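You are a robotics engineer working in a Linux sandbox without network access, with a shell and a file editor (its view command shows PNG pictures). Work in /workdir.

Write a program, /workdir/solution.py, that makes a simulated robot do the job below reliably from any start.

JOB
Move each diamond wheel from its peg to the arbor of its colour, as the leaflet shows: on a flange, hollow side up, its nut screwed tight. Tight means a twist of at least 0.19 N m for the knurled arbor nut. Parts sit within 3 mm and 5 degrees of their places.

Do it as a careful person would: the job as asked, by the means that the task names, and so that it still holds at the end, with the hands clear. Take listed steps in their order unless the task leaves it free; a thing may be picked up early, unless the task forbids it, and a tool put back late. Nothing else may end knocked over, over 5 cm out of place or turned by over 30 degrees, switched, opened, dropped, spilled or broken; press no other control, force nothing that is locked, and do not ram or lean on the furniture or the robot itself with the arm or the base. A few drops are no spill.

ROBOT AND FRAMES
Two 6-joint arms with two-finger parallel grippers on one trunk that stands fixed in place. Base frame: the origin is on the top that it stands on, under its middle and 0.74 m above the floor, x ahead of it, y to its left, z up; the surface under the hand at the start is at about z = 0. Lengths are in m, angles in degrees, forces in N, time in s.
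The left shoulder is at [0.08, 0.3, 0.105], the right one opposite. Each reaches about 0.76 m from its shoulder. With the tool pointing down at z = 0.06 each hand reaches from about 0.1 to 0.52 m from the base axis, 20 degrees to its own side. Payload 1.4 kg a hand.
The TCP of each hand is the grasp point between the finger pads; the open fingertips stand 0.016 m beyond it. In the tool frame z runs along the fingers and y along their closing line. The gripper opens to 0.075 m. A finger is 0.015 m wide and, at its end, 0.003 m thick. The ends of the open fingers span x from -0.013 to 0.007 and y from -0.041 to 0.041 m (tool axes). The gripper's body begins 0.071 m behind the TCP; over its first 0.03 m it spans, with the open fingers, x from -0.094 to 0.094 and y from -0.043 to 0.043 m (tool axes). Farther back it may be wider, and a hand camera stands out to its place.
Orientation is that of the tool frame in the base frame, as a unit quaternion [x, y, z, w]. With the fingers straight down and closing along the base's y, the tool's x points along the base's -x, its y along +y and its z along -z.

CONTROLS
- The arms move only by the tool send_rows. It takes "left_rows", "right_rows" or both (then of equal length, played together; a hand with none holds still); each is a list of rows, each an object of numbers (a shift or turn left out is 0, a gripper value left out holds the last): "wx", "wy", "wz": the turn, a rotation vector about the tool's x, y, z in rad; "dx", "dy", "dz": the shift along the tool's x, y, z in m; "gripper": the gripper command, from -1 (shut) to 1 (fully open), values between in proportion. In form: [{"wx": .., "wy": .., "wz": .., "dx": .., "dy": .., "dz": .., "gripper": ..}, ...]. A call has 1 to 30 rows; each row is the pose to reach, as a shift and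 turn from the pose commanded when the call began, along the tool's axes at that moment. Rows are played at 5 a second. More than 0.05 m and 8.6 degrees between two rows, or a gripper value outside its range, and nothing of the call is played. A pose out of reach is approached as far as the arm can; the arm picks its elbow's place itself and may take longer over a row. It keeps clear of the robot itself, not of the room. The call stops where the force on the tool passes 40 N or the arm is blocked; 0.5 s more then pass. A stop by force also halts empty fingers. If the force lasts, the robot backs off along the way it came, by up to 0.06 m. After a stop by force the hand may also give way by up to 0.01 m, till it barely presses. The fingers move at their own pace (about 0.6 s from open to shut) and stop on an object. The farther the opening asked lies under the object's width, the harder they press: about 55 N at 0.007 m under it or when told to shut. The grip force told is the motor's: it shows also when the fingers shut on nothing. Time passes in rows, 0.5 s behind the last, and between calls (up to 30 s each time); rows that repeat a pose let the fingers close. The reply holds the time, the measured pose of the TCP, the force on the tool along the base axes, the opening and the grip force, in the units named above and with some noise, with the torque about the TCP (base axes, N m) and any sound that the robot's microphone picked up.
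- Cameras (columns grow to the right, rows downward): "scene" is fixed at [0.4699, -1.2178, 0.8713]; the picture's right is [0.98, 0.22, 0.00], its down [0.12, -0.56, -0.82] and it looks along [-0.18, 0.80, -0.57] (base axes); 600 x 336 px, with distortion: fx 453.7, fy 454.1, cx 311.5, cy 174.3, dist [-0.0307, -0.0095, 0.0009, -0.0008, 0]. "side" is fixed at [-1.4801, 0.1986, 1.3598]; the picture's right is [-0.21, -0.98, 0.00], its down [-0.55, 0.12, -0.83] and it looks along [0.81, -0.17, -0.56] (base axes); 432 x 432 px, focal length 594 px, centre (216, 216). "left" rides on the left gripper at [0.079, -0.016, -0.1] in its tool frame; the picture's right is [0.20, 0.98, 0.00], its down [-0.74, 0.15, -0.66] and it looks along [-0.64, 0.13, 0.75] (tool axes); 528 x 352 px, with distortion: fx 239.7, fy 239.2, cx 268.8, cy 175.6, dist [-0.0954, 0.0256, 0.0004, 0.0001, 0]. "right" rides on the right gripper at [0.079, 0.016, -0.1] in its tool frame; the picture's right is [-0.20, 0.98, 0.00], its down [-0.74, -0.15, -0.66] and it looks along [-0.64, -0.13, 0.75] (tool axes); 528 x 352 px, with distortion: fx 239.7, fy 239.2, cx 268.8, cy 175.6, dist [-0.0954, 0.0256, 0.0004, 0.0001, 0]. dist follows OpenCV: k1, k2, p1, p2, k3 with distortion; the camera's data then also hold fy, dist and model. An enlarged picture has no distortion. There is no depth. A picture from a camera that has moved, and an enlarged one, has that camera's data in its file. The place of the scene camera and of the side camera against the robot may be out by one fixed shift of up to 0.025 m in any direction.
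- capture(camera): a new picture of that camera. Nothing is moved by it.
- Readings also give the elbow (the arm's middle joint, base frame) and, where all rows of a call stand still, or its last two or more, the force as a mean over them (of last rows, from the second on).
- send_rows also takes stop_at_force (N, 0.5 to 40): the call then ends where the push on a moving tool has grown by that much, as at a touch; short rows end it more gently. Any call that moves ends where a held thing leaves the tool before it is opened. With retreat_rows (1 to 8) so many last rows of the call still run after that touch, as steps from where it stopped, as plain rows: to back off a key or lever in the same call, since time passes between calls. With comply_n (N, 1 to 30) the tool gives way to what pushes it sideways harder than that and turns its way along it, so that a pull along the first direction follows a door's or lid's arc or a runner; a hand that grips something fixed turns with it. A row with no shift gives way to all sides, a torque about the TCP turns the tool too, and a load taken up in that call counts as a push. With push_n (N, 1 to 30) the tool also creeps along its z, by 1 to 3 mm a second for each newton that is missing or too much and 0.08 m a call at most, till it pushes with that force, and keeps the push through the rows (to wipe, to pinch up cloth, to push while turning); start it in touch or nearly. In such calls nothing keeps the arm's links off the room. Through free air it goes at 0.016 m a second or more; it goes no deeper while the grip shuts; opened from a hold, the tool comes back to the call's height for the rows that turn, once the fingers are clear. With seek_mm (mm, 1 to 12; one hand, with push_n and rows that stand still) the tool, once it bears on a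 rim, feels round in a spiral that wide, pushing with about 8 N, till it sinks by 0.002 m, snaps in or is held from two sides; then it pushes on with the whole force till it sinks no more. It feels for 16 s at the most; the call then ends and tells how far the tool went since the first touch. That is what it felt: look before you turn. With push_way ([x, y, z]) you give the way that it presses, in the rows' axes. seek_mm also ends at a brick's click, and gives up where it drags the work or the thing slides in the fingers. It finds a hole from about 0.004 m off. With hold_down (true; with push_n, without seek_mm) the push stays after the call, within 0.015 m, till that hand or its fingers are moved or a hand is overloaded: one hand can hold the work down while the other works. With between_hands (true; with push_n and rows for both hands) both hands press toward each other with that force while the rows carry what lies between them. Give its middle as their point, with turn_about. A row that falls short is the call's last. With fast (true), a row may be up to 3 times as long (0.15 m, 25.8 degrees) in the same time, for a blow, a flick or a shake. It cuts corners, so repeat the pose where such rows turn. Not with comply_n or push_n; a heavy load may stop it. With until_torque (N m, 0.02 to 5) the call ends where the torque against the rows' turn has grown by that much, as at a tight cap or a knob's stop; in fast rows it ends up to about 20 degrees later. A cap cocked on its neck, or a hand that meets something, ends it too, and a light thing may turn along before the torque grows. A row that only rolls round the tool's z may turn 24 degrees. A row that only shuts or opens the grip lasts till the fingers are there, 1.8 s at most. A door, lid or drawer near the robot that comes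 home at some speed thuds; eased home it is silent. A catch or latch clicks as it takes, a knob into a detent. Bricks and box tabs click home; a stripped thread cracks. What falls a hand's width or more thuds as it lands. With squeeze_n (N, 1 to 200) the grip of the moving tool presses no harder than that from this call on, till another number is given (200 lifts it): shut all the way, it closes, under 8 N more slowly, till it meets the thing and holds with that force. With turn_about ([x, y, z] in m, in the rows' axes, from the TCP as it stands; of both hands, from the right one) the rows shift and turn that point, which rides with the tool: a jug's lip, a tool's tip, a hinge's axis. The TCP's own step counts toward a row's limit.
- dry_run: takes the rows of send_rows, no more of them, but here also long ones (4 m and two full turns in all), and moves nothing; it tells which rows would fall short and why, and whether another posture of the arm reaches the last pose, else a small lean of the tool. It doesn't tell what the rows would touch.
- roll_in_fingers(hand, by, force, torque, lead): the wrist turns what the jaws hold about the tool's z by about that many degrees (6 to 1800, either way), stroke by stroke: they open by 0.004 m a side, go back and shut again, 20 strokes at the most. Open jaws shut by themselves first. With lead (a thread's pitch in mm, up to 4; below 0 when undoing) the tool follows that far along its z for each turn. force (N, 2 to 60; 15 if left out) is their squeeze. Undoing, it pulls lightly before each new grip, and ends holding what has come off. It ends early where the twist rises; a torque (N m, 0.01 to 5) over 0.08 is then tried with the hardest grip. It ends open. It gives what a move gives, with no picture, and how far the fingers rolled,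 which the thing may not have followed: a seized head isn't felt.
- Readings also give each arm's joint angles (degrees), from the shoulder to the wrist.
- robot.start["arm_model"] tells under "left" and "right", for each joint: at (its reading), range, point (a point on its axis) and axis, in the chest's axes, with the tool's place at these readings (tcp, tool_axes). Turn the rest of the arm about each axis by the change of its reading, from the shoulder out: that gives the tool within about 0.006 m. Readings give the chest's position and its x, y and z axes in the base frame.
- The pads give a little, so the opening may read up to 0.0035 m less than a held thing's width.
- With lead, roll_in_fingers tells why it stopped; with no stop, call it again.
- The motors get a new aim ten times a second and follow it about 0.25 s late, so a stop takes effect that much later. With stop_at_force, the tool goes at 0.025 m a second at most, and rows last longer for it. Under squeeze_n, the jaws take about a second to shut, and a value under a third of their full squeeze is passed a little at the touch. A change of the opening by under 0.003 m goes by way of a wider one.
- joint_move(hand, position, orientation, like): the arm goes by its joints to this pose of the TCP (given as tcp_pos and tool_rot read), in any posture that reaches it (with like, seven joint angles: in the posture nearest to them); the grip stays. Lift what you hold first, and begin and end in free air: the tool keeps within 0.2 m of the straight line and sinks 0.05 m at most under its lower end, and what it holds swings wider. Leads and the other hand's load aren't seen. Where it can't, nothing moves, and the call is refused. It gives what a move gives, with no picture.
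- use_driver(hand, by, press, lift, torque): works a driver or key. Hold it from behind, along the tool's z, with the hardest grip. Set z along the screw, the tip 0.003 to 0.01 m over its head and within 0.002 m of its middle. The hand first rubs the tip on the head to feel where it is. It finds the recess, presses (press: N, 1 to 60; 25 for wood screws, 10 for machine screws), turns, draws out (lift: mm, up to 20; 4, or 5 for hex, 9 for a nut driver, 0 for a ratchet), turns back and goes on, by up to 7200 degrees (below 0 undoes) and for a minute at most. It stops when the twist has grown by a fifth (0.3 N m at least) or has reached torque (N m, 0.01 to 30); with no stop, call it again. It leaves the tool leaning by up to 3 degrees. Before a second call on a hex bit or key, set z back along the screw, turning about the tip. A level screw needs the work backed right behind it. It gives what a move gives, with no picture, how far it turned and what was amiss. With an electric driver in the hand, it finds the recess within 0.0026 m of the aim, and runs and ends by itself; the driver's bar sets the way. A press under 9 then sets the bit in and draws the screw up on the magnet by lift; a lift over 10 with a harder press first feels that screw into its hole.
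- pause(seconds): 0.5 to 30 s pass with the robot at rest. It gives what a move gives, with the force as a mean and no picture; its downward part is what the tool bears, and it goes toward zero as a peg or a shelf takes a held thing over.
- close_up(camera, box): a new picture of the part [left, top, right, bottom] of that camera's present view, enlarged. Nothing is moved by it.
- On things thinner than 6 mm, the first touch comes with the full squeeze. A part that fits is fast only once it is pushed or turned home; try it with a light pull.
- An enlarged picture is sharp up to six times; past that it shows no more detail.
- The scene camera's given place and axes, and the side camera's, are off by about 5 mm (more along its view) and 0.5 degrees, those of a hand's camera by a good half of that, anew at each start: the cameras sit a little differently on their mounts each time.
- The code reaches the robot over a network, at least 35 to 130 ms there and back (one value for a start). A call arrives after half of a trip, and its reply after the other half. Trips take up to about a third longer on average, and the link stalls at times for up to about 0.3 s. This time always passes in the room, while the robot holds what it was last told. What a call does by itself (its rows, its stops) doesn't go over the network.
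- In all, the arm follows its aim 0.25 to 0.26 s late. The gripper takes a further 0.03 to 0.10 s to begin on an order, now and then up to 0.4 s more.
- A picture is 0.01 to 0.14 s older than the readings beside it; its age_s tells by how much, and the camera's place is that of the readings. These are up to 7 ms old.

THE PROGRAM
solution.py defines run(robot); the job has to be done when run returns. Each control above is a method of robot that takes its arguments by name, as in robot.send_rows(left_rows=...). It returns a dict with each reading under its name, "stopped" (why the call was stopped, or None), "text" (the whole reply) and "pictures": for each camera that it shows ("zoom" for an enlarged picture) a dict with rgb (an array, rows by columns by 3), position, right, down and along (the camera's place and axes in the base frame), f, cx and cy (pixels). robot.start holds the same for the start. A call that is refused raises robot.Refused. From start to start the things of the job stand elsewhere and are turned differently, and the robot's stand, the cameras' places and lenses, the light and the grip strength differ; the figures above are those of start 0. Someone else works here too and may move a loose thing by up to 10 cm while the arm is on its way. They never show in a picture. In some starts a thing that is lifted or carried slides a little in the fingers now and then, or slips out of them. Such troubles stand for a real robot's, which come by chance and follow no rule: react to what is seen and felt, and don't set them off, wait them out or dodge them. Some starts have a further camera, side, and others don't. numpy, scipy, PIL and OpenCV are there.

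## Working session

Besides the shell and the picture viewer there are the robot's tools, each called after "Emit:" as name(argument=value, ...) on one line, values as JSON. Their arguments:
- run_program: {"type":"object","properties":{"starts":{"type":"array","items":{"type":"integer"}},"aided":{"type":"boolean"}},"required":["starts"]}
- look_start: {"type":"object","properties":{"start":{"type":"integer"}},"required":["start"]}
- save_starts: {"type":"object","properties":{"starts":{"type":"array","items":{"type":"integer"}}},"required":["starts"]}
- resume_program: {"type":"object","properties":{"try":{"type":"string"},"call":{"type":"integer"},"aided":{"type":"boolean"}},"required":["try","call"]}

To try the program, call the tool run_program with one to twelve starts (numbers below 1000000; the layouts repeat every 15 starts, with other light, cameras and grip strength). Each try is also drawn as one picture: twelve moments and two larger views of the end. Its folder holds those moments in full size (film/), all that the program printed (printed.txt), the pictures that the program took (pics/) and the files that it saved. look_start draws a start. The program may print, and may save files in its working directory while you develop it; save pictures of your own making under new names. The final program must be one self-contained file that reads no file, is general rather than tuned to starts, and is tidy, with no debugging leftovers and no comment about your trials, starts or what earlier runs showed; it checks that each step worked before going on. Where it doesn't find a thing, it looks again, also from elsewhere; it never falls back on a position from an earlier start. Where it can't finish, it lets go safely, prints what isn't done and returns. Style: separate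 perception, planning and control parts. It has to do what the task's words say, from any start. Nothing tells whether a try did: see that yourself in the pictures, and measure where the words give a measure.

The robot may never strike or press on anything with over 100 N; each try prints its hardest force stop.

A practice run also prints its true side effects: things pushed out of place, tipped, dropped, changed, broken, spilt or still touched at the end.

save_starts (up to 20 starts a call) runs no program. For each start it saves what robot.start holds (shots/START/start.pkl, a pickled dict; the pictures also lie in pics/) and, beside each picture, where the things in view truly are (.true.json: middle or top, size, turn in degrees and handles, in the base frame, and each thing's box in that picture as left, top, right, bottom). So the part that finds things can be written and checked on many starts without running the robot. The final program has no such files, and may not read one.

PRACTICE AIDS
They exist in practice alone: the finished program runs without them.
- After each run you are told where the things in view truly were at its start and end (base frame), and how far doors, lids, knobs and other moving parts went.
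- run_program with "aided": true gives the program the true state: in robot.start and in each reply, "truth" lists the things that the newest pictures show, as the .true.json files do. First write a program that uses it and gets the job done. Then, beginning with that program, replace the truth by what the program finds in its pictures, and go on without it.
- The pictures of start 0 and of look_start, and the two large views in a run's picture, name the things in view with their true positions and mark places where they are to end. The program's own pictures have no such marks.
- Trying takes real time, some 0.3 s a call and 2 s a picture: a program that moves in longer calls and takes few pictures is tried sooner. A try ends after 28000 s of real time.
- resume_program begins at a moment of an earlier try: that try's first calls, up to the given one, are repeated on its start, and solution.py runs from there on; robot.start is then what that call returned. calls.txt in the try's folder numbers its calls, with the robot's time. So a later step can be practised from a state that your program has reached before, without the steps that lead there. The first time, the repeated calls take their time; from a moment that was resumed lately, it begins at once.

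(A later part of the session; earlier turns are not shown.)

```bash
cd /workdir; cat src/70_arm.py src/50_room.py
```

```text
# ------------------------------------------------------------------- control: the arms

def move_joints(robot, hand, joints):
    """Command a posture outright."""
    tool = FEET[hand] @ link_poses(joints)[-1]
    angles = joints / DEG * ((-1, 1, 1, 1, -1, -1) if hand == "left" else 1) + (0, 0, 0, 0, 90, 0)
    return robot.joint_move(hand=hand, position=tool[:3, 3].tolist(), like=np.insert(angles, 2, 0).tolist(),
                            orientation=Rotation.from_matrix(tool[:3, :3]).as_quat().tolist())


class Arm:
    """One arm: its readings, and moves that allow for the friction in its joints."""

    # About how far each motor's command leads its joint while it turns down, and up.
    LEAD = np.array([(-0.6, -1.55, -1.2, -1.15, -1.1, -0.8), (0.55, 1.1, 0.75, 1.5, 1.05, 0.85)]) * DEG

    def __init__(self, robot, name, room):
        self.robot, self.name = robot, name
        mount = inverse(tool_reading(robot.start, name)) @ camera_pose(robot.start["pictures"][name])
        self.model = Calibration(room.stand @ FEET[name], mount)
        self.mover = Mover(room, name, self.model)
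        self.lead = self.LEAD
        self.load = None             # the held part and its pose in the tool's frame
        self.grip = None             # the grip with which it was taken
        self.sense = np.zeros(6)
        self.read(robot.pause(seconds=0.5))
        self.command, self.in_step = self.reading, False

    def read(self, reply):
        self.reading = solve_joints(inverse(FEET[self.name]) @ tool_reading(reply, self.name))
        self.opening = reply[f"{self.name}_gripper_width"]
        self.twist = np.dot(reply[f"{self.name}_moment"], tool_reading(reply, self.name)[:3, 2])
        return reply

    @property
    def joints(self):
        return self.model.joints(self.reading, self.sense)

    @property
    def tool(self):
        return self.model.tool(self.joints)

    def balls(self):
        return self.mover.balls(self.joints, self.mover.hand_balls(self.opening))

    def holds(self):
        return self.opening > self.grip.width / 2

    def track_load(self):
        if self.load:
            self.load[0].pose = self.tool @ self.load[1]

    def relax(self):
        """After a stop, command the posture that the arm is in, so that rows have a known start."""
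        if not self.in_step:
            self.command = np.clip(self.reading, JOINT_LOW, JOINT_HIGH)
            with contextlib.suppress(self.robot.Refused):
                self.in_step = not self.read(move_joints(self.robot, self.name, self.command))["stopped"]
            if not self.in_step:
                self.command = self.reading

    def rows(self, commands, **grip):
        moves = gap(np.eye(4), inverse(link_poses(self.command)[-1]) @ link_poses(commands)[-1])
        return {f"{self.name}_rows": [dict(zip(("wx", "wy", "wz", "dx", "dy", "dz"), move), **grip) for move in moves.tolist()]}

    def play(self, commands, opening=None, **options):
        """Send the motors through commanded postures. Gives why the arm stopped early, or None."""
        self.relax()
        commands = np.vstack([self.command, np.clip(commands, JOINT_LOW - (0, 0, 2 * DEG, 0, 0, 0), JOINT_HIGH)])
        tools = link_poses(commands)[-1]
        steps = gap(tools[:-1], tools[1:])
        pieces = 1 + np.maximum(length(steps[:, :3]) / (8 * DEG), length(steps[:, 3:]) / 0.045).astype(int)
        commands = np.vstack([np.linspace(a, b, n + 1)[1:] for a, b, n in zip(commands, commands[1:], pieces)])
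        grip = {} if opening is None else {"gripper": float(np.clip(2 * opening / FULL_OPENING - 1, -1, 1))}
        for batch in np.array_split(commands, -(-len(commands) // 30)):
            reply = self.read(self.robot.send_rows(**self.rows(batch, **grip), **options))
            self.command = batch[-1]
            if reply["stopped"] or "out of reach" in reply["text"]:
                self.in_step = False
                return reply["stopped"] or "out of reach"
        return None

    def rehearse(self, corners):
        """Ask the robot whether a way keeps clear of its body. Where it does not is shunned."""
        self.relax()
        path = spaced([self.command, *corners], 2 * DEG)
        path = path[travel(path, self.command) > 0.02]
        if not len(path):
            return True
        path = path[np.linspace(0, len(path) - 1, min(len(path), 30)).astype(int)]
        short = re.search(r"row (\d+): the arm would meet", self.robot.dry_run(**self.rows(path))["text"])
        if short:
            self.mover.shunned.append(path[int(short[1]) - 1])
        return not short

    def paced(self, corners, stride):
        """Postures for rows along a chain of corners, gently started and ended."""
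        path = spaced([self.joints, *corners], 0.5 * DEG)
        tools = self.model.tool(path)
        steps = gap(tools[:-1], tools[1:])
        covered = np.r_[0, np.cumsum(np.maximum(length(steps[:, 3:]), 0.25 * length(steps[:, :3])) + 1e-9)]
        ramp = np.arange(1, 4 + int(covered[-1] / stride))
        pace = np.cumsum(np.minimum(np.minimum(ramp / 2, ramp[::-1] / 4), 1))
        return np.stack([np.interp(covered[-1] * pace / pace[-1], covered, joint) for joint in path.T], -1)

    def follow(self, corners, stride, opening=None, free=True):
        """Go through postures, each joint led by what its friction takes, and come to rest.

        Where the move is free of contact, what it misses by corrects the leads.
        """
        resting = self.lead.mean(0)
        joints, sense, commands = self.joints, np.zeros(6), []
        for wanted in self.paced(corners, stride):
            turning = abs(wanted - joints) > 0.08 * DEG
            sense, joints = np.where(turning, np.sign(wanted - joints), sense), np.where(turning, wanted, joints)
            commands.append(joints + np.choose(sense.astype(int) + 1, (self.lead[0], resting, self.lead[1])))
        before = self.reading
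        stopped = self.play(commands + commands[-1:] * 3 + [joints + resting], opening)
        self.sense = np.where((sense != 0) & (abs(self.reading - before) > 0.15 * DEG), sense, self.sense)
        if stopped:
            raise Setback(f"the {self.name} arm was stopped: {stopped}")
        if free:
            miss = np.clip(joints - self.joints, -0.8 * DEG, 0.8 * DEG)
            miss *= np.where(abs(self.reading - before) < DEG, 1, 0.6)
            self.lead = self.LEAD + np.clip(self.lead - self.LEAD + [sense < 0, sense > 0] * miss, -1.2 * DEG, 1.2 * DEG)

    def travel_to(self, joints, opening=None, onward=()):
        """Go to a posture by a free way, if the robot will also go onward from there as given."""
        hand = self.mover.hand_balls(max(self.opening, opening or 0), self.load)
        for _ in range(5):
            route = self.mover.route(self.joints, joints, hand)
            if route is not None and self.rehearse([*route[1:], *onward]):
                return self.follow(route[1:], 0.02 if self.load else 0.035, opening)
            if route is None or travel(np.array([joints, *onward]), self.mover.shunned[-1]).min() < 0.03:
                break
        self.mover.shunned.append(joints)
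        raise Setback(f"the {self.name} arm finds no free way")

    def slide_to(self, tool, free=True):
        """Take the tool along a straight line."""
        line = nudge(self.tool, np.linspace(0, 1, 9)[1:, None] * gap(self.tool, tool))
        joints = self.model.joints_for(line)
        if joint_room(joints[-1]) < -3 * DEG:
            raise Setback(f"the {self.name} arm cannot reach")
        self.follow(joints, 0.009, free=free)

    def rise(self, height, way=UP):
        """Lift the tool along a straight line or, at the end of the arm's reach, by the shoulder."""
        above = shift(*height * way) @ self.tool
        if joint_room(self.model.joints_for(above)) > -DEG:
            self.slide_to(above, free=False)
        else:
            self.follow([self.raised(height)], 0.009, free=False)

    def raised(self, height):
        """The posture with the tool higher by that much, through the shoulder alone."""
        return self.joints + np.eye(6)[1] * height / min(self.swings(0 * UP)[1, 2], -0.1)

    def swings(self, point):
        """How a point of the tool's frame moves with each joint."""
        return (self.model.tool(self.joints + 1e-4 * np.eye(6)) @ np.r_[point, 1] - self.tool @ np.r_[point, 1])[:, :3] / 1e-4

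    def trim(self, point, target, across, along):
        """Bring a point of the tool's frame to a target: across by the wrist, up or down by the shoulder."""
        used, stalls = [1, 3, 4], 0
        for _ in range(8):
            swings, before = self.swings(point)[used], self.reading
            turns = np.linalg.solve(swings.T, target - carry(self.tool, point))
            turns *= abs(turns) * length(swings) > (along, across, across)
            turns[1:] *= turns[0] * swings[0, 2] < 3 * MM            # when too low, up first
            if not turns.any() or stalls > 2:
                break
            self.follow([self.joints + np.clip(turns, -3 * DEG, 3 * DEG) @ np.eye(6)[used]], 0.005)
            stalls = (stalls + 1) * (abs(self.reading - before).max() < 0.2 * DEG)

    def set_jaws(self, opening, **options):
        self.play([self.command] * (5 if options else 2), opening, **options)

# ------------------------------------------------------------------ planning: the room

# Boxes (middle, half size): the arbor plate, the feed rack, and the neighbouring workplace.
BLOCKS = np.array([[(0, 0, 0), (0.2, 0.055, 0.012)], [(0, PEG_ROW, 0), (0.2, 0.04, 0.008)],
                   [(0.44, 0.03, 0), (0.06, 0.06, 0.027)], [(0.9, 0.1, 0), (0.4, 0.17, 0.095)],
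                   [(0.9, 0.36, 0), (0.39, 0.14, 0.28)]])
# Rods (end, end, radius) in the robot's left half: the pole on its base, and an arm's foot and column.
TRUNK = [((0, 0, 0), (0, 0, 0.022), 0.05), ((0.018, 0, 0.06), (-0.2, 0, 0.6), 0.02),
         ((0.06, 0.227, 0.028), (0.06, 0.373, 0.028), 0.044), ((0.06, 0.3, 0.08), (0.06, 0.3, 0.11), 0.058)]


def rod_distance(points, a, b, radius):
    along = np.clip((points - a) @ (b - a) / ((b - a) @ (b - a)), 0, 1)
    return length(points - a - along[..., None] * (b - a)) - radius


def trunk_distance(points):
    """How far points of the robot's frame are from its trunk."""
    mirrored = np.where((False, True, False), abs(points), points)
    return np.min([rod_distance(mirrored, np.array(a), np.array(b), radius) for a, b, radius in TRUNK], 0)


class Room:
    """What is known of the fixtures, the parts and all else that is in the way."""

    def __init__(self, stand):
        self.stand = stand           # the pose of the robot's base frame
        self.arbors = [Body("arbor", ARBOR, shift(i * PITCH)) for i in (-1, 0, 1)]
        self.pegs = [Body("peg", PEG, shift(i * PITCH, PEG_ROW)) for i in (-1, 0, 1)]
        self.fixtures = self.arbors + self.pegs + [Body("plate", PLATES, shift())]
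        self.leaflet = Body("leaflet", LEAFLET, shift(y=0.33))
        self.parts, self.missing = [], []
        self.missed = []             # where parts were looked for in vain: kind and middle
        self.cameras = {}            # the fixed ones: pose and covariance

    def bodies(self):
        return self.fixtures + self.parts

    def marks(self):
        """The things whose places are sure enough to find a camera by."""
        return self.fixtures + [part for part in self.parts if part.seat and part.kind != "nut"]

    def all_of(self, kind):
        return [part for part in self.parts if part.kind == kind]

    def on(self, arbor, kind):
        return next((part for part in self.all_of(kind) if part.seat is arbor), None)

    def post_in(self, part):
        """The arbor or peg that goes through a part's bore."""
        return next((post for post in self.arbors + self.pegs if length((part.at - post.at)[:2]) < 5 * MM), None)

    def place(self, part, frame):
        """Note where a part was seen, and whether it sits there as it should."""
        part.pose, part.held, part.seat = frame, False, None
        if part in self.missing:
            self.missing.remove(part)
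            self.parts.append(part)
        post, level = self.post_in(part), lean(frame) < 4 * DEG
        above = part.at[2] - (PEG_SEAT if post in self.pegs else SEATS[part.kind])
        if post and level and -2.5 * MM < above < (8 if part.kind == "nut" else 2.5) * MM:
            if post in self.pegs or (part.colour in (None, post.colour) and not self.on(post, part.kind)):
                part.seat = post
        part.cov = (THREADED if part.kind == "nut" else SEATED) if part.seat else LOOSE if level else ASKEW

    def lose(self, part):
        part.held, part.seat = False, None
        self.parts.remove(part)
        self.missing.append(part)
        self.missed.append((part.kind, part.middle))

    def seats_near(self, part):
        """Poses of a missing part on the free arbors and pegs near where it was last."""
        height = THREAD_TOP if part.kind == "nut" else SEATS[part.kind]
        seats = [shift(z=height) @ arbor.pose for arbor in self.arbors if not self.on(arbor, part.kind)]
        seats += [shift(z=PEG_SEAT) @ peg.pose for peg in self.pegs if not self.on(peg, "wheel")]
        return [seat for seat in seats if part.pose is not None and length((seat[:3, 3] - part.at)[:2]) < 0.1]

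    def distance(self, points, ignore=()):
        """How far points are from the nearest thing that stands on the bench."""
        best = np.minimum(WALL_Y - points[..., 1], trunk_distance(local(self.stand, points)))
        for middle, half in BLOCKS:
            best = np.minimum(best, corner_distance(abs(points - middle) - half))
        if self.leaflet not in ignore:
            inside = local(self.leaflet.pose, points)
            beyond = np.concatenate([abs(inside) - LEAFLET_SIZE, local(LEAFLET_FACE, inside)[..., 2:]], -1)
            best = np.minimum(best, beyond.max(-1) - 3 * MM)
        low = points[..., 2] < 0.15
        nearest, points = best[low], points[low]
        for body in self.arbors + self.pegs + self.parts:
            near = (abs(points[:, :2] - body.at[:2]) < 0.1).all(1)
            if near.any() and not body.held and body not in ignore:
                nearest[near] = np.minimum(nearest[near], body.shape.distance(local(body.pose, points[near])))
        best[low] = nearest
        return best

    def settle(self, part, frames, eye):
        """Poses of a part, each slid along its line of sight to the lowest place where it can rest."""
        frames = np.array(frames)
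        skins = part.shape.skin @ np.swapaxes(frames[:, :3, :3], 1, 2) + frames[:, None, :3, 3]
        rays = eye - skins.mean(1)
        lifts = np.r_[0:14, 14:72:4][:, None] * MM
        slides = (lifts - skins[..., 2].min(1))[..., None] * rays / rays[:, 2:]
        overlap = np.maximum(-self.distance(skins + slides[:, :, None], [part, self.leaflet]), 0).max(-1)
        frames[:, :3, 3] += slides[np.argmin(overlap + 0.1 * lifts, 0), range(len(frames))]
        return frames

    def in_sight(self, points, eye, ignore=()):
        """Which points no known thing hides from the eye."""
        steps = np.linspace(0.02, 0.6, 20)[:, None, None]
        rays = points + np.minimum(steps, length(eye - points)[:, None]) * unit(eye - points)
        seen = (self.distance(rays, self.bodies()) > 0).all(0)
        for body in self.bodies():
            if body not in ignore:
                seen &= ~body.shape.hides(local(body.pose, points), local(body.pose, eye), 3 * MM)
        return seen
```

```bash
cd /workdir; cat src/80_job.py
```

```text
# ----------------------------------------------------------------- control: the skills

def upright_at(arm, point, wanted=UP):
    """The tool's pose that puts the held part's foot at a point, with its axis as wanted."""
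    part = arm.tool @ arm.load[1]
    part = nudge(part, np.r_[np.cross(part[:3, 2], wanted), point - part[:3, 3]])
    return part @ inverse(arm.load[1])


class Skills:
    """What one hand does with a part: take it, put it down, set it on an arbor, screw it tight."""

    def __init__(self, room, eyes, arm):
        self.room, self.eyes, self.arm = room, eyes, arm

    def approach(self, reach):
        """Travel to the posture from which the hand is to come down."""
        self.arm.travel_to(reach.joints, onward=[self.arm.model.joints_for(reach.place @ inverse(reach.grip.hold))])

    def take(self, part, pick):
        """Take a part as planned. Tells whether it still lay as the plan has it."""
        arm = self.arm
        arm.set_jaws(pick.opening)
        self.approach(pick)
        missing = len(self.room.missing)
        if not self.eyes.measure(arm, part) or len(self.room.missing) > missing or part.seat in self.room.arbors:
            return False
        turn, moved = np.cross(pick.place[:3, 2], part.pose[:3, 2]), part.at - pick.place[:3, 3]
        tool = nudge(pick.place, np.r_[turn, moved]) @ inverse(pick.grip.hold)
        if length(moved) > 6 * MM or length(turn) > 6 * DEG:
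            return False
        pads = np.array((0, 0, 0.01))
        arm.trim(pads, carry(tool, pads) + pick.way * PICK_RISE, 2.5 * MM, 12 * MM)
        arm.slide_to(shift(*pick.way * 2.5 * MM) @ tool)
        arm.trim(pads, carry(tool, pads), 1.2 * MM, 1.3 * MM)
        arm.mover.shunned.append(arm.model.joints_for(tool))         # should this fail, try another way next
        arrived = length(carry(arm.tool, pads) - carry(tool, pads)) < 5 * MM
        if arrived:
            arm.set_jaws(0, squeeze_n=200)
        if not arrived or abs(arm.opening - pick.grip.width) > 4 * MM:
            arm.set_jaws(pick.opening)
            arm.rise(PICK_RISE, pick.way)
            raise Setback(f"the fingers did not close on the {part}")
        arm.mover.shunned.clear()
        hold = inverse(arm.tool) @ part.pose
        hold = nudge(hold, np.r_[np.cross(hold[:3, 2], hold[:3, 2] * (1, 0, 1)), 0, pick.grip.hold[1, 3] - hold[1, 3], 0])
        post = self.room.post_in(part)
        part.held, part.seat, arm.load, arm.grip = True, None, (part, hold), pick.grip
        arm.rise(max(PICK_RISE, post.shape.height + HOVER - part.at[2] if post else 0))
        return True

    def see_load(self, goal):
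        part = self.arm.load[0]
        if not self.arm.holds():
            raise Setback(f"the {part} slipped out of the fingers")
        focus = [ball_round(goal.arbor.at + UP * 0.02, 0.04)] if goal.arbor else []
        if not self.eyes.measure_load(self.arm, focus) and goal.arbor:
            raise Setback(f"the {part} does not show clearly in the fingers")

    def put(self, goal):
        """Carry the held part to a goal, let it go there and see that it stays."""
        arm, part = self.arm, self.arm.load[0]
        for _ in range(3):
            hold = arm.load[1]
            ways = reaches(arm.mover, arm.grip._replace(hold=hold), goal.pose, goal.rise, spare=0)
            if not ways:
                raise Setback(f"the {part} cannot be put down as it is held")
            self.approach(ways[0])
            self.see_load(goal)
            if length(gap(hold, arm.load[1]) * (0.05, 0.05, 0.05, 1, 1, 1)) < 8 * MM:
                break
        if goal.arbor:
            self.thread_on(goal)
        self.lower(goal)
        arm.set_jaws(ways[0].opening)
        arm.load = None
        self.room.place(part, goal.pose)
        if part.kind != "nut" or not goal.arbor:
            arm.rise(goal.rise, ways[0].way)
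        if not self.eyes.measure(arm, part) or part.seat is not goal.arbor:
            raise Setback(f"the {part} did not come to rest as it should")

    def thread_on(self, goal):
        """Bring the held part's bore over the stud and down until the stud is inside."""
        arm, top = self.arm, goal.arbor.at + UP * STUD_TOP
        for aside in np.vstack([0 * UP, circle(4) * 1.3 * MM]) @ arm.tool[:3, :3].T * (1, 1, 0):
            arm.slide_to(upright_at(arm, top + UP * 8 * MM))
            self.see_load(goal)
            mouth = arm.load[1][:3, 3]
            sinking = arm.swings(mouth)[1]
            arm.trim(mouth, top + aside + sinking * 4.5 * MM / sinking[2], 0.6 * MM, 2 * MM)
            pressed = arm.raised((top - carry(arm.tool, mouth))[2] - 9 * MM)
            arm.follow([pressed], 3 * MM, free=False)
            for radius in (2 * MM, 5 * MM, 0):
                if carry(arm.tool, mouth)[2] < top[2] - 5 * MM:
                    return
                if radius:
                    rocking = circle(8)[:, :2] * radius / length(arm.swings(mouth)[3:5]) @ np.eye(6)[3:5]
                    arm.follow([pressed, *(pressed + rocking), pressed], radius * 0.5, free=False)
            arm.rise(HOVER)
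        raise Setback(f"the {arm.load[0]} did not go over the stud")

    def lower(self, goal):
        """Let the held part down until it is on its seat, or all but."""
        arm, foot = self.arm, goal.pose[:3, 3]
        for press in (0, 2 * MM, 4 * MM):
            arm.slide_to(upright_at(arm, foot - UP * press, goal.pose[:3, 2]), free=False)
            if (arm.tool @ arm.load[1])[2, 3] < foot[2] + 1.5 * MM:
                break

    def screw(self, nut):
        """Run a nut down its thread stroke by stroke, until it is on the wheel and stands the twist."""
        arm, arbor = self.arm, nut.seat
        ways = plan_stroke(arm.mover, nut, arbor)
        if len(ways) < 6:
            raise Setback("the hand has no room to turn the nut")
        hold, middle = ways[0].grip.hold, len(ways) // 2
        opening = ways[0].grip.width + 18 * MM

        def postures(height):
            return arm.model.joints_for(np.array([shift(z=height - SEATS["nut"]) @ way.place @ inverse(hold) for way in ways]))

        def take_hold(index, height, squeeze):
            stroke = postures(height + MM)
            here = np.argmin(abs(stroke[:, 5] - arm.joints[5]))
            arm.follow(stroke[np.linspace(here, index, abs(here - index) + 1).round().astype(int)], 0.033)
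            arm.trim(hold[:3, 3], arbor.at + UP * (height + MM), 1.8 * MM, 2.5 * MM)
            arm.set_jaws(0, squeeze_n=squeeze)
            if abs(arm.opening - ways[0].grip.width) > 4 * MM:
                arm.set_jaws(opening)
                raise Setback("the fingers did not close on the nut")

        if length(arm.tool[:3, 3] - carry(nut.pose, UP * 0.04)) > 0.012:
            above = reaches(arm.mover, ways[0].grip, nut.pose, PICK_RISE, [nut])
            if not above:
                raise Setback("the hand has no room above the nut")
            arm.travel_to(above[0].joints, opening)
            arm.slide_to(above[0].place @ inverse(hold))
        arm.set_jaws(opening)
        height = np.clip(nut.at[2], SEATS["nut"], THREAD_TOP)
        advance = THREAD_LEAD * (len(ways) - 1) / 48
        for _ in range(int(10 * MM / advance)):
            take_hold(0, height, TURNING_SQUEEZE)
            height = max(height - advance, SEATS["nut"])
            arm.follow(postures(height - 1.5 * MM), 0.033, free=False)
            resisted = -arm.twist > 0.2
            arm.set_jaws(opening)
            if resisted:
                take_hold(middle - 1, height, 200)
                twist = self.test_twist(arbor)
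                arm.set_jaws(opening)
                if twist > PROOF_TWIST:
                    break
        else:
            twist = 0
        arm.rise(PICK_RISE)
        self.room.place(nut, shift(z=height) @ arbor.pose)
        if not self.eyes.measure(arm, nut) or nut.seat is not arbor or nut.at[2] > SEATS["nut"] + 2.5 * MM:
            raise Setback("the nut did not come down on the wheel")
        if twist <= PROOF_TWIST:
            raise Setback("the nut did not get tight")
        nut.tight = True

    def test_twist(self, arbor):
        """Turn the held nut a little farther. Gives the twist that it stood."""
        arm = self.arm
        tool, offset = arm.tool, arm.command - arm.joints
        for turn in np.arange(4, 21, 2) * DEG:
            turned = arbor.pose @ hinge(2, -turn) @ inverse(arbor.pose) @ tool
            arm.play([arm.model.joints_for(turned) + offset] * 3)
            if -arm.twist > PROOF_TWIST:
                break
        return -arm.twist


TURNING_SQUEEZE = 25                 # N: the pads slip on the knurl before the thread takes harm
PROOF_TWIST = 0.55                   # N m as read: the 0.19 asked for, the wrist's friction and a margin


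# -------------------------------------------------------------------- control: the job

def first_look(pictures):
    """The room as some pictures show it, or None where the station does not show in them."""
    views = {name: View(picture) for name, picture in pictures.items()}
    cameras = {name: camera_pose(picture) for name, picture in pictures.items()}
    plate = find_plate(views.values(), cameras.values())
    if plate is None:
        return None
    room = Room(inverse(plate))
    shots = {name: Shot([views[name]], room.stand @ cameras[name], spread((3 if name in FEET else 1) * DEG, 19 * MM))
             for name in views}
    for arbor, colour in zip(room.arbors, colour_order(shots.values(), 0, 15 * MM)):
        arbor.colour = colour
    for peg, colour in zip(room.pegs, colour_order(shots.values(), PEG_ROW, 38 * MM)):
        room.missing.append(Body("wheel", WHEEL, None, colour))
        room.place(room.missing[0], shift(z=PEG_SEAT) @ peg.pose)
    room.missing = [Body(kind, SHAPES[kind], None) for kind in ("nut", "flange") for _ in room.arbors]
    aligned = {}
    for name, shot in shots.items():
        camera = align_by_paint(views[name], shot.camera, shot.cov, room.bodies())
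        fit = fit_scene(shot.views, camera, shot.cov, room.bodies(), 5 * MM)
        if sum(is_seen(fit, body) for body in room.bodies() if body.colour is not None) >= 2:
            aligned[name] = Shot(shot.views, fit.camera, fit.camera_cov)
    leaflet = find_leaflet([shot for name, shot in aligned.items() if name != "side"], room.leaflet.pose, (0.13, 0.056, 8 * DEG))
    if leaflet is None:
        return None
    plates = np.array([cameras[name] @ inverse(shot.camera) for name, shot in aligned.items()])
    row = np.array([0.1 if name in FEET else 1 for name in aligned]) @ plates[:, :3, 0]
    room.stand = inverse(hinge(2, np.arctan2(row[1], row[0]), plates[:, :3, 3].mean(0) * (1, 1, 0)))
    room.leaflet.pose = leaflet
    room.cameras = {name: shot[1:] for name, shot in aligned.items() if name not in FEET}
    return room


class Job:
    """The whole job: look round, then flanges, wheels and nuts, each step tried again if it fails."""

    def __init__(self, robot, room):
        self.robot, self.room = robot, room
        self.arms = sorted((Arm(robot, name, room) for name in FEET), key=lambda arm: length(arm.model.foot[:2, 3]))
        self.eyes = Eyes(robot, room, self.arms)
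        self.random = np.random.default_rng(0)
        self.working, self.awake = None, []
        self.setbacks = Counter()    # for each part, and for each kind when nothing could be done
        self.given_up = set()        # parts that a whole survey did not find

    def use(self, arm):
        """Make an arm the working one: the other goes to rest, and this one gets to know itself."""
        other = next(each for each in self.arms if each is not arm)
        if self.working is not arm:
            other.mover.other_arm = arm.balls()
            other.travel_to(other.mover.rest_posture())
            arm.mover.other_arm = other.balls()
            other.mover.other_arm = arm.mover.balls(arm.mover.rest_posture(), arm.mover.hand_balls(FULL_OPENING))
            self.working = arm
        if arm not in self.awake:
            self.wake(arm)
        return Skills(self.room, self.eyes, arm)

    def wake(self, arm):
        """Look at the station and at the fingers from several postures, to learn the arm's errors."""
        marks = np.array([post.at + UP * 0.075 for post in self.room.arbors + self.room.pegs])
        views = fingers = 0
        for turn in range(10):
            arm.travel_to(arm.mover.viewpoint(marks, np.ones(len(marks)), self.random), (0.045, 0.025, 0.06)[turn % 3])
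            known = len(arm.model.sightings)
            shot = self.eyes.look(arm)
            if len(arm.model.sightings) > known:
                views += 1
                self.eyes.review(shot)
                self.eyes.search(arm.name, shot)
            fingers += fingers < 3 and self.eyes.study_fingers(arm)
            if views >= 4 and (fingers >= 3 or turn >= 6):
                self.awake.append(arm)
                as_read = self.room.stand @ FEET[arm.name] @ link_poses(MIDDLE_POSTURE)[-1]
                self.room.stand = shift(*gap(as_read, arm.model.tool(MIDDLE_POSTURE))[3:5]) @ self.room.stand
                return
        raise Setback(f"the {arm.name} hand's camera does not see the station")

    def survey(self, enough):
        """Look over the bench, from one place after another, until enough has been found."""
        room, arm = self.room, self.use(self.working or self.arms[0]).arm
        cells = level_grid((-0.48, -0.3), (0.44, 0.38), 0.02, 0.03).reshape(-1, 3)
        cells = cells[room.distance(cells) > 5 * MM]
        weights = sum(np.exp(-(length(cells - (0, 0.05, 0)) / 0.45) ** 2) if part.pose is None
                      else 0.1 + 10 * np.exp(-(length((cells - part.at)[:, :2]) / 0.11) ** 2) for part in room.missing)
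        for turn in range(17):
            for name in room.cameras if turn % 4 == 3 and not enough() else ():
                self.eyes.overlook(name)
            if enough():
                return
            if turn in (9, 13):
                arm = self.use(next(each for each in self.arms if each is not arm)).arm
            if turn:
                arm.travel_to(arm.mover.viewpoint(cells, weights, self.random))
            shot = self.eyes.look(arm)
            self.eyes.search(arm.name, shot)
            if turn:
                weights = weights * np.where(well_shown(shot.camera, cells) & room.in_sight(cells, shot.camera[:3, 3]), 0.1, 1)

    def choices(self, kind):
        """Pairs of a loose part and an arbor that is ready for it, the most promising first."""
        room, below = self.room, list(SHAPES)[:list(SHAPES).index(kind)]
        arbors = [a for a in room.arbors if not room.on(a, kind) and all(room.on(a, lower) for lower in below)]
        pairs = [(part, arbor) for part in room.all_of(kind) for arbor in arbors
                 if part.seat not in room.arbors and part.colour in (None, arbor.colour)]
        foot = self.arms[0].model.foot[:3, 3]

        def rank(pair):
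            part, arbor = pair
            in_the_way = any(length((part.middle - each.at)[:2]) < 0.08 for each in room.arbors)
            return self.setbacks[part] - 3 * in_the_way, length(part.at - foot), -length(arbor.at - foot)

        return sorted(pairs, key=rank)

    def step(self, kind):
        """One piece of work towards having that kind of part on every arbor."""
        room = self.room
        for nut in room.all_of("nut") if kind == "nut" else ():
            if nut.seat in room.arbors and not nut.tight and self.setbacks[nut] < 8:
                self.setbacks[nut] += 1
                return self.use(self.arms[0]).screw(nut)
        if set(room.missing) - self.given_up:
            self.survey(lambda: not set(room.missing) - self.given_up)
            self.given_up = set(room.missing)
        for part, arbor in self.choices(kind):
            transfer = plan_transfer(room, self.arms, part, arbor)
            if transfer and transfer.arm not in self.awake:
                return self.use(transfer.arm)
            if transfer:
                skills = self.use(transfer.arm)
                self.setbacks[part] += 1
                if skills.take(part, transfer.pick):
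                    skills.put(transfer.goal)
                self.setbacks[part] -= 1
                return None
        self.start_afresh(kind)
        raise Setback(f"no {kind} can be brought to its arbor")

    def start_afresh(self, kind):
        """Forget what has failed, and where the loose parts of a kind lie."""
        self.setbacks[kind] += 1
        self.given_up = set()
        for arm in self.arms:
            arm.mover.shunned.clear()
        for part in self.room.all_of(kind):
            if not part.seat:
                self.room.lose(part)

    def recover(self):
        """After a setback: get the hand clear, and put down what it still holds."""
        arm = self.working
        if arm is None:
            return
        arm.track_load()
        if arm.load and not arm.holds():
            self.room.lose(arm.load[0])
            arm.load = None
        if not arm.load and arm.opening < 5 * MM:
            arm.set_jaws(0.02)
        low = arm.mover.height(arm.joints, arm.mover.hand_balls(arm.opening, arm.load))
        if low < STUD_TOP + 5 * MM:
            arm.rise(STUD_TOP + HOVER - low)
        if arm.load:
            Skills(self.room, self.eyes, arm).put(plan_put_down(self.room, arm))

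    def let_go(self):
        """Where nothing else helps: set the held part down on what is under it."""
        arm = self.working
        if arm and arm.load:
            way = arm.model.joints_for(pose(at=-UP * np.arange(0, 0.3, 2 * MM)[:, None]) @ arm.tool)
            free = (arm.mover.clearance(way, arm.mover.hand_balls(arm.opening, arm.load)) > 2 * MM) & (joint_room(way) > 0)
            if free[0]:
                with contextlib.suppress(Setback):
                    arm.follow(way[np.cumprod(free) > 0], 0.009, free=False)
            arm.set_jaws(arm.grip.opening)
            self.room.lose(arm.load[0])
            arm.load = None
        self.recover()

    def undone(self, kind):
        return [arbor for arbor in self.room.arbors
                if not self.room.on(arbor, kind) or (kind == "nut" and not self.room.on(arbor, kind).tight)]

    def attempt(self, action, *arguments):
        """Do something; if it fails, be it by a fit or a plan that has no solution, get the hand free again."""
        for measure in (lambda: action(*arguments), self.recover, self.recover, self.recover, self.let_go):
            try:
                measure()
                return
            except (Setback, self.robot.Refused, ValueError, IndexError) as trouble:
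                print(f"Setback: {trouble}.")

    def work(self):
        for name in self.room.cameras:
            self.attempt(self.eyes.overlook, name)
        self.attempt(self.survey, lambda: not self.room.missing)
        for kind in SHAPES:
            for _ in range(45):
                if not self.undone(kind) or self.setbacks[kind] > 2:
                    break
                self.attempt(self.step, kind)
        for arm in self.awake:
            self.attempt(arm.travel_to, arm.mover.rest_posture())
        for kind in SHAPES:
            for arbor in self.undone(kind):
                print(f"Not done: the {kind} of the {arbor}.")


def look_round(robot):
    """The room: from the first pictures or, failing that, from new ones with the hands raised and turned."""
    room = first_look(robot.start["pictures"])
    for roll in (0, 50, -50, 100, -100):
        if room is not None:
            break
        for hand in FEET:
            swing = solve_joints(inverse(FEET[hand]) @ tool_reading(robot.start, hand))[0]
            with contextlib.suppress(robot.Refused):
                move_joints(robot, hand, np.r_[swing, np.array((-20, 85, 82, 0, roll)) * DEG])
        room = first_look({name: robot.capture(camera=name)["pictures"][name] for name in robot.start["pictures"]})
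    return room


def run(robot):
    room = look_round(robot)
    if room is None:
        print("Not done: the arbors and the leaflet were not found, so nothing was mounted.")
    else:
        Job(robot, room).work()
```

```bash
cd /workdir; cat src/45_eyes.py
```

```text
# ---------------------------------------------------------------- perception: looking

Match = namedtuple("Match", "likeness pose")
MET, SURE, PLAIN = 0.48, 0.63, 0.77  # likeness: enough for an expected thing, for a new one, and beyond doubt
LOOSE = spread((0.3 * DEG, 0.3 * DEG, 0), (8 * MM, 8 * MM, 0.3 * MM))
SEATED = spread((0.3 * DEG, 0.3 * DEG, 0), (0.8 * MM, 0.8 * MM, 0.3 * MM))
THREADED = spread((DEG, DEG, 0), (0.5 * MM, 0.5 * MM, 3 * MM))
ASKEW = spread(8 * DEG, 5 * MM)


def is_seen(fit, body, least=0.42):
    return fit.count[body] >= 20 and fit.support[body] >= least


def zoom_box(view, points):
    """A part of a view, of the same proportions, that holds points of the camera's frame."""
    pixels = np.clip(view.project(points), 0, view.size)
    low, high = pixels.min(0), pixels.max(0)
    size = view.size * np.clip(((high - low) / view.size).max(), 1 / 5, 0.7)
    corner = np.clip((low + high - size) / 2, 0, view.size - size)
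    return np.r_[corner, corner + size].astype(int).tolist()


def ball_round(centre, radius):
    return centre + radius * np.vstack([np.roll(circle(8), k, 1) for k in range(3)])


def well_shown(camera, points):
    """Which points a hand's camera sees steeply enough, and clear of its gripper."""
    seen = local(camera, points)
    x, y, z = seen.T
    return (abs(x) < 0.9 * z) & (y > -0.6 * z) & (y < -0.1 * z) & (length(seen) < 2.2 * camera[2, 3])


class Eyes:
    """Takes pictures, and keeps the room and the arms' calibrations true to them."""

    def __init__(self, robot, room, arms):
        self.robot, self.room, self.arms = robot, room, arms

    def enlarge(self, name, shot, points):
        """The shot with an enlargement round some points of the room."""
        whole = shot.views[0]
        box = zoom_box(whole, local(shot.camera, points))
        view = View(self.robot.close_up(camera=name, box=box)["pictures"]["zoom"], whole.balance)
        for blocker in whole.blockers:
            view.block(blocker)
        return shot._replace(views=[whole, view])

    def capture(self, name, camera, cov):
        view = View(self.robot.capture(camera=name)["pictures"][name])
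        for arm in self.arms:
            centres, radii = arm.balls()
            for centre, radius in list(zip(centres, radii))[:6 if arm.name == name else None]:
                view.block(local(camera, ball_round(centre, radius)))
        return Shot([view], camera, cov)

    def look(self, arm, focus=None):
        """A shot from a hand, with its camera set right by the fixtures and seated parts in it."""
        shot = self.capture(arm.name, *arm.model.expect(arm.reading, arm.sense))
        for hull in gripper_hulls(arm.opening):
            shot.views[0].block(local(arm.model.lens(), hull))
        if focus is not None:
            shot = self.enlarge(arm.name, shot, focus)
        arm.model.latest = np.eye(4)
        arm.track_load()
        bodies, marks = self.room.bodies(), self.room.marks()
        doubt = np.sqrt(np.trace(shot.cov[3:, 3:]) + 0.2 ** 2 * np.trace(shot.cov[:3, :3]))
        unsure = doubt > 5 * MM
        camera = align_by_paint(shot.views[0], shot.camera, shot.cov, bodies) if unsure and not arm.load else shot.camera
        for reach in (np.clip(3 * doubt, 3 * MM, 7 * MM), 10 * MM):
            fit = fit_scene(shot.views, camera, 4 * shot.cov, bodies, reach, marks)
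            seen = [body for body in marks if is_seen(fit, body)]
            if sum(body.colour is not None for body in seen) > unsure:
                fit = fit_scene(shot.views, fit.camera, 4 * shot.cov, bodies, 1.5 * MM, seen)
                arm.model.learn(arm.reading, arm.sense, fit.evidence)
                arm.track_load()
                return Shot(shot.views, fit.camera, fit.camera_cov)
        return shot

    def study_fingers(self, arm):
        """Learn from the fingertips' outlines how the camera sits on the gripper."""
        whole = View(self.robot.capture(camera=arm.name)["pictures"][arm.name])
        shot = Shot([whole], *arm.model.expect(None, None))
        shot = self.enlarge(arm.name, shot, ball_round(0 * UP, arm.opening / 2 + 0.02))
        fingers = Body("fingers", finger_shape(arm.opening), shift())
        fit = fit_scene(shot.views, shot.camera, shot.cov + spread(0, MM), [fingers], 6 * MM)
        if is_seen(fit, fingers, 0.65):
            arm.model.learn(None, None, fit.evidence)
        return is_seen(fit, fingers, 0.65)

    def best_fit(self, shot, part, guesses, cov, reach=4 * MM):
        """The likeness (0 to 1) and pose of the best fit of one part, from guesses at its pose."""
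        trial = Body(part.kind, part.shape, None, part.colour, cov)
        trial.held = part.held
        others = [body for body in self.room.bodies() if body is not part]
        best = Match(0, part.pose)
        for trial.pose in guesses:
            fit = fit_scene(shot.views, shot.camera, spread(0, 0), others + [trial], reach, [trial])
            support = fit.support[trial] * min(fit.count[trial] / 40, 1)
            likeness = np.sqrt(support * outline_share(shot, part, fit.poses[trial], others))
            if likeness > best.likeness + 0.03:
                best = Match(likeness, fit.poses[trial])
            if likeness > PLAIN:
                break
        return best

    def measure(self, arm, part):
        """Look closely at a part where it is believed to lie. Tells whether it is there."""
        shot = self.look(arm, ball_round(part.middle, part.shape.radius + 0.022))
        sway = np.sqrt(np.diag(shot.cov[3:, 3:] + 0.15 ** 2 * shot.cov[:3, :3]))
        guesses = [part.pose] + slide_match(shot, part, [part.pose], 20 * MM)
        match = self.best_fit(shot, part, guesses, part.cov + spread(0, sway))
        if match.likeness < (MET if part.seat else PLAIN):
            fresh = self.identify(shot, part, part.middle)
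            match = fresh if fresh.likeness > max(SURE, match.likeness + 0.08) else match
        if match.likeness >= MET:
            self.room.place(part, match.pose)
        else:
            self.room.lose(part)
        self.review(shot, part)
        return match.likeness >= MET

    def review(self, shot, measured=None):
        """Miss the loose parts that a hand's camera should show plainly, and does not."""
        shot, eye = shot._replace(views=shot.views[:1]), shot.camera[:3, 3]
        for part in [part for part in self.room.parts if not (part.seat or part.held or part is measured)]:
            rim = part.middle + circle(8) * 0.025
            if well_shown(shot.camera, rim).all() and self.room.in_sight(rim, eye, [part]).all():
                guesses = [part.pose] + slide_match(shot, part, [part.pose], 10 * MM)
                if self.best_fit(shot, part, guesses, part.cov).likeness < 0.8 * MET:
                    self.room.lose(part)

    def measure_load(self, arm, focus=()):
        """See how the held part sits in the fingers. Tells whether it was seen."""
        part, hold = arm.load
        arm.track_load()
        shot = self.look(arm, np.vstack([ball_round(part.middle, part.shape.radius + 0.012), *focus]))
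        tool = shot.camera @ inverse(arm.model.lens())
        axes = np.kron(np.eye(2), tool[:3, :3])
        cov = axes @ spread(np.array((1.5, 3, 1.5)) * DEG, np.array((5, 1.5, 5)) * MM) @ axes.T
        match = self.best_fit(shot, part, [tool @ hold], cov, 5 * MM)
        if match.likeness < PLAIN:
            slips = [hinge(1, turn * DEG, (x * MM, 0, z * MM)) for turn in (0, 15, -15)
                     for x, z in ((0, 6), (7, 2), (-7, 2), (0, -4), (0, 12))]
            slipped = self.best_fit(shot, part, [tool @ slip @ hold for slip in slips], cov, 5 * MM)
            match = slipped if slipped.likeness > match.likeness + 0.12 else match
        if match.likeness >= MET:
            part.pose, arm.load = match.pose, (part, inverse(tool) @ match.pose)
        return match.likeness >= MET

    def identify(self, shot, part, spot):
        """The match of a part that shows at a spot: upright on the bench or, once it has been handled, anyhow."""
        eye, half = shot.camera[:3, 3], part.shape.height / 2
        foot = eye + (spot - eye) * (eye[2] - half) / (eye[2] - spot[2]) - UP * half
        level = self.best_fit(shot, part, slide_match(shot, part, [shift(*foot)], 30 * MM), spread(0, (5 * MM, 5 * MM, 0)))
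        if level.likeness > PLAIN or part.pose is None:
            return level
        frames = [shift(*spot) @ turn @ shift(z=-half) for turn in [shift()] + resting_turns(part)]
        frames = slide_match(shot, part, self.room.settle(part, frames, eye), 20 * MM)[:5]
        along = np.r_[0, 0, 0, unit(spot - eye)] * 4.9 * MM
        for _ in range(2):
            askew = self.best_fit(shot, part, self.room.settle(part, frames, eye), ASKEW - np.outer(along, along))
            frames = [askew.pose]
        edge_on = part.kind == "flange" and unit(local(askew.pose, eye))[2] < 0.45
        return askew if askew.likeness > level.likeness + 0.08 and not edge_on else level

    def overlook(self, name):
        """Look for the missing parts in enlarged quarters of a fixed camera's view of the bench."""
        room = self.room
        shot = self.capture(name, *room.cameras[name])
        for xs, ys in itertools.product(((-0.5, 0), (-0.05, 0.45)), ((-0.3, 0.05), (0, 0.38))):
            if room.missing:
                shot = self.enlarge(name, shot, list(itertools.product(xs, ys, (0, 0.05))))
                fit = fit_scene(shot.views, shot.camera, 4 * shot.cov, room.bodies(), 4 * MM, room.marks())
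                self.search(name, shot._replace(camera=fit.camera))

    def search(self, name, shot):
        """Look for the missing parts in a shot: on the arbors and pegs, then wherever one may show."""
        room, spots, eye = self.room, {}, shot.camera[:3, 3]
        if name != "side" and any(part.pose is not None for part in room.missing):
            leaflet = find_leaflet([shot], room.leaflet.pose, (0.03, 0.04, 12 * DEG))
            room.leaflet.pose = room.leaflet.pose if leaflet is None else leaflet
        for part in list(room.missing):
            match = self.find_seated(shot, part)
            if str(part) not in spots:
                likely = np.reshape(likely_spots(shot, part), (-1, 3))
                tops = likely + UP * part.shape.height / 2
                free = (room.distance(tops, room.fixtures) > 2 * MM) & room.in_sight(tops, eye, room.fixtures)
                spots[str(part)] = list(likely[free][:4])
            while match.likeness < SURE and spots[str(part)]:
                spot = spots[str(part)].pop(0)
                if all(length((spot - other.middle)[:2]) > 0.03 for other in room.parts):
                    match = self.examine(name, shot, part, spot)
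            if match.likeness >= SURE:
                room.place(part, match.pose)

    def find_seated(self, shot, part):
        """The match of a missing part on an arbor or peg: square on it or, failing that, cocked."""
        seats = self.room.seats_near(part)
        square = self.best_fit(shot, part, seats, THREADED if part.kind == "nut" else SEATED)
        if square.likeness > PLAIN:
            return square
        cocked = [nudge(seat, np.r_[axis * 12 * DEG, 3 * MM * UP]) for seat in seats for axis in circle(6)
                  if length((seat[:3, 3] - part.at)[:2]) < 0.02]
        askew = self.best_fit(shot, part, cocked, spread(5 * DEG, 2 * MM))
        return askew if askew.likeness > square.likeness + 0.08 else square

    def examine(self, name, shot, part, spot):
        """The match at a spot, less where the part could not be or has been missed before."""
        shot = self.enlarge(name, shot, ball_round(spot, part.shape.radius + 0.025))
        likeness, frame = self.identify(shot, part, spot)
        if likeness < MET:
            return Match(0, frame)
        middle = carry(frame, UP * part.shape.height / 2)
        likeness *= self.room.distance(carry(frame, part.shape.skin), [self.room.leaflet]).min() > -6 * MM
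        if part.kind == "nut":
            likeness *= 1.3 - 0.55 * brightness(shot, middle + 0.75 * (carry(frame, part.shape.skin) - middle))
        misses = sum(kind == part.kind and length(middle - place) < 0.015 for kind, place in self.room.missed)
        return Match(likeness - 0.04 * np.clip(misses - 1, 0, 3), frame)
```

```bash
cd /workdir; W=200 ./lg 018_start2001 72 90; echo; W=200 ./lg 018_start2004 265 284
```

```text
#72 t54  look r True [ 0.28 -0.18 -0.13] [ 0.5 -0.5 -0.3] 0.3s
#72 t54 SEARCH missing [] 0.0s
#72 t54 FORCE flange 90 -35 [ 207. -140. 25.]
#72 t54 == take
#73 t57  jaws 75.0 75.0
#73 t57  route 3 [ 5. 7. 132. 76. -13. 17.] 0.6s
#75 t63  mv r [-18.3 -10.2 49. 3.2 1.6 94.5] err [ 0.1 0.9 0.2 -0.2 0. -0.1] [-0.7 -0.8 -1.9] F [1.9, -0.9, -1.1] tw -0.01 w 75.0
#77 t63  look r True [-0.37 0.17 -0.19] [ 2.2 1.9 -0.3] 0.3s
#77 t63 MEASURE flange True 0.91 [ -85.4 -158.9 -1.8] moved [-0.8 -0.8 -1.8] lean 0.13 seat None true-seen [-0.9 -0.1 1.8] tilt 0 yaw -63.0
#77 t63  trim None [1.7 0.7 0.2]
#78 t66  mv r [ 0.1 3. 4. -8.3 -0.2 0.1] err [-0.2 -0.1 -0.6 1. -0. -0.2] [0.6 0.3 3.2] F [1.8, -0.1, 1.4] tw -0.05 w 74.8
#79 t68  mv r [ 0. 2.4 0. -1. 0. 0. ] err [-0.2 -1.5 -0.5 1.6 -0.3 -0.6] [0.6 0.7 6.7] F [-2.3, -0.7, 7.5] tw -0.0 w 74.8
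#80 t70  mv r [ 0. 2.8 0. -1.1 0. 0. ] err [-0.4 -1.3 -1. 2.4 -0.6 -1.1] [0.4 1.1 9.5] F [-0.2, -3.3, 11.5] tw -0.05 w 74.6
#81 t73  mv r [ 0. 3. 0. -1.6 0. 0. ] err [-0.7 -1.2 -1.2 3.4 -0.7 -1.3] [ 0.2 0.2 12.3] F [3.1, -5.2, 11.8] tw 0.03 w 74.4
#82 t75  mv r [ 0. 3. 0. -2.2 0. 0. ] err [-0.8 -1.2 -1.2 3.9 -0.8 -1.6] [-0.4 -0.9 14.3] F [1.3, -6.6, 12.9] tw -0.06 w 74.4
#83 t78  mv r [ 0. 3. 0. -2.7 0. 0. ] err [-0.8 -1. -1.2 4.6 -0.6 -1.7] [-0.9 -2.3 16.2] F [1.2, -5.5, 11.6] tw -0.11 w 74.4
#84 t80  mv r [ 0. 3. 0. -3. 0. 0.] err [-0.8 -1.3 -0.9 4.4 -0.7 -1.8] [-1.5 -2.4 16.4] F [0.7, -4.6, 11.5] tw -0.11 w 74.4
#85 t82  mv r [ 0. 3. 0. -3. 0. 0.] err [-0.9 -1.2 -0.9 4.3 -0.8 -1.9] [-1.2 -2. 16.4] F [-0.3, -5.3, 12.9] tw -0.16 w 74.6
#86 t85  mv r [ 0. 3. 0. -3. 0. 0.] err [-0.5 -1.4 -1.3 4.9 -0.1 -0.9] [-0.3 -1.7 18.1] F [4.7, -1.0, 11.3] tw -0.26 w 74.8
#86 t85  trim None [ 4.4 2.1 30.4]
#87 t86  jaws 75.0 74.8
#88 t88  mv r [-0. -5.2 -2.2 7.3 0. -0. ] err [ 0.2 -0.2 0.3 -1.1 -0. 0.1] [ 0.1 0.6 -3.6] F [-1.2, -0.8, 0.8] tw -0.0 w 75.0
#88 t88 PRINT Setback: the fingers did not close on the flange.
#88 t88 STEP
#89 t93  mv r [ 0. -23.1 0. 0. 0. 0. ] err [-0.4 -0.4 0. -0.2 -0.1 -0.1] [ 1. 0.4 -0.1] F [-1.5, 0.3, 0.8] tw 0.02 w 75.0
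#89 t93 FORCE flange 90 -35 [ 87. -140. 25.]
#89 t93 == take
#90 t94  jaws 66.2 66.0
#90 t94  route 3 [ 10. 7. 132. 76. -11. 15.] 0.4s

#265 t289  ident green wheel [-290. -110. 14.] 0.7 (([-296. , -110.2, 38.5]), (89.8)) true-seen [ 0.9 2.2 -0.6] tilt 90 yaw 90.0 1.9s
#265 t289  examined 0.7
#265 t289 SEARCH missing [] 2.1s
#265 t289 PLAN green wheel [-296. -110.2 38.5] -> green arbor ('left', (3.12), (35.0), (24.0), ([123., 26., 111., 79., 45., -42.]), ([-300., -120., 0.])) 1.7s
#265 t289 == take
#266 t297  jaws 24.0 23.8
#266 t297  route 4 [123. 26. 111. 79. 45. -42.] 0.4s
#268 t300  mv l [ 9. 2. 7. 7.2 2.3 16.8] err [ 0.2 -0.4 0.1 0.5 -0.2 0.3] [ 1.7 -0.6 2. ] F [3.1, -2.7, -0.1] tw 0.03 w 23.8
#270 t300  look l True [ 0.13 -0.01 0.24] [ 0.6 -1.2 0.9] 0.4s
#270 t300  ident green wheel [-295.9 -124.2 38.6] 0.75 (([-295.9, -109.8, 38. ]), (89.76)) true-seen [ 0.8 1.8 -0. ] tilt 90 yaw 90.0 2.8s
#270 t300 MEASURE green wheel True 0.75 [-295.9 -109.9 38.1] moved [ 0.1 0.3 -0.4] lean 89.81 seat None true-seen [ 0.8 1.9 -0.2] tilt 90 yaw 90.0
#271 t306  mv l [0. 0. 0. 0. 1.2 0. ] err [ 0. 0.1 -0. 0. 0.7 -0. ] [-1.6 0.1 1.2] F [1.4, -1.8, -0.1] tw 0.02 w 23.8
#271 t306  trim None [-1.9 -0.2 5.8]
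#272 t309  mv l [ -7.6 -0.5 8.9 -14.5 2.1 -8.5] err [ 0.8 -0.2 -0.3 0.9 0.5 0.3] [-1.1 -3.2 4. ] F [-3.2, -1.7, 2.9] tw 0.04 w 23.8
#273 t312  mv l [0. 3. 0. 1.4 3. 0. ] err [ 0.4 -1.3 -0.5 1.3 1. -0.1] [-3.4 -2.1 9.7] F [-1.6, -1.5, 5.2] tw 0.06 w 23.8
#274 t315  mv l [0. 3. 0. 1. 0. 0.] err [ 0.4 -1.5 -1.2 1.4 1.3 0.7] [-6.3 -3.5 11.8] F [-4.9, -2.0, 8.9] tw 0.15 w 23.8
#275 t318  mv l [0. 3. 0. 1.9 0. 0. ] err [ 0.5 -1.3 -1.3 0.7 1.7 0.6] [-8.6 -4.8 10.9] F [-3.7, -0.3, 9.6] tw 0.16 w 23.8
#276 t320  mv l [0. 3. 0. 3. 0. 0.] err [ 0.6 -1.2 -1.3 0.1 1.8 1. ] [-9.5 -6. 9.3] F [-3.2, 2.2, 9.5] tw 0.29 w 23.8
#277 t324  mv l [0. 3. 0. 3. 0. 0.] err [ 0.6 -0.9 -1.3 0.5 2.3 1. ] [-9.7 -5.8 9.5] F [-3.9, 0.9, 8.3] tw 0.3 w 23.8
#278 t326  mv l [0. 3. 0. 3. 0. 0.] err [ 0.2 -1.8 -1.7 0.1 0.5 0.2] [-7.9 -4.9 9.1] F [0.6, 0.2, 6.9] tw -0.09 w 23.8
#279 t330  mv l [0. 3. 0. 3. 0. 0.] err [ 0.1 -1.9 -1.6 0.1 0.2 -0.1] [-7. -4.2 9. ] F [0.7, 0.6, 7.1] tw -0.14 w 23.8
#280 t332  mv l [0. 3. 0. 3. 0. 0.] err [-0.1 -2.2 -1.1 -1.1 0. -0.1] [-5.4 -2.8 7. ] F [0.4, 0.8, 5.8] tw 0.0 w 23.8
#280 t332  trim None [-29.3 -17.2 47.1]
#281 t334  jaws 24.0 23.8
#282 t336  mv l [ 0. -8.3 0. 0. 0. 0. ] err [-0. 1. -0.1 -0.1 -0.1 0. ] [-0.5 -0.1 -4.1] F [-0.9, 2.0, -0.5] tw -0.0 w 23.8
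#282 t336 PRINT Setback: the fingers did not close on the green wheel.
#282 t336 STEP
#283 t339  mv l [ 0. -10.3 0. 0. 0. 0. ] err [-0.2 0.5 -0.2 -0.1 -0.1 -0.2] [-0.9 0.2 -2.1] F [-0.9, 0.2, 0.9] tw -0.05 w 23.8
#283 t339 STEP wheel
#283 t339 PLAN blue wheel [-130. 145. 24.] -> blue arbor ('left', (0.5), (0.0), (24.0), ([16., 26., 82., 73., 1., 1.]), ([130., 0., 42.])) 1.6s
#283 t339 == take
#284 t342  jaws 24.0 23.8
#284 t342  route 3 [16. 26. 82. 73. 1. 1.] 0.4s
```

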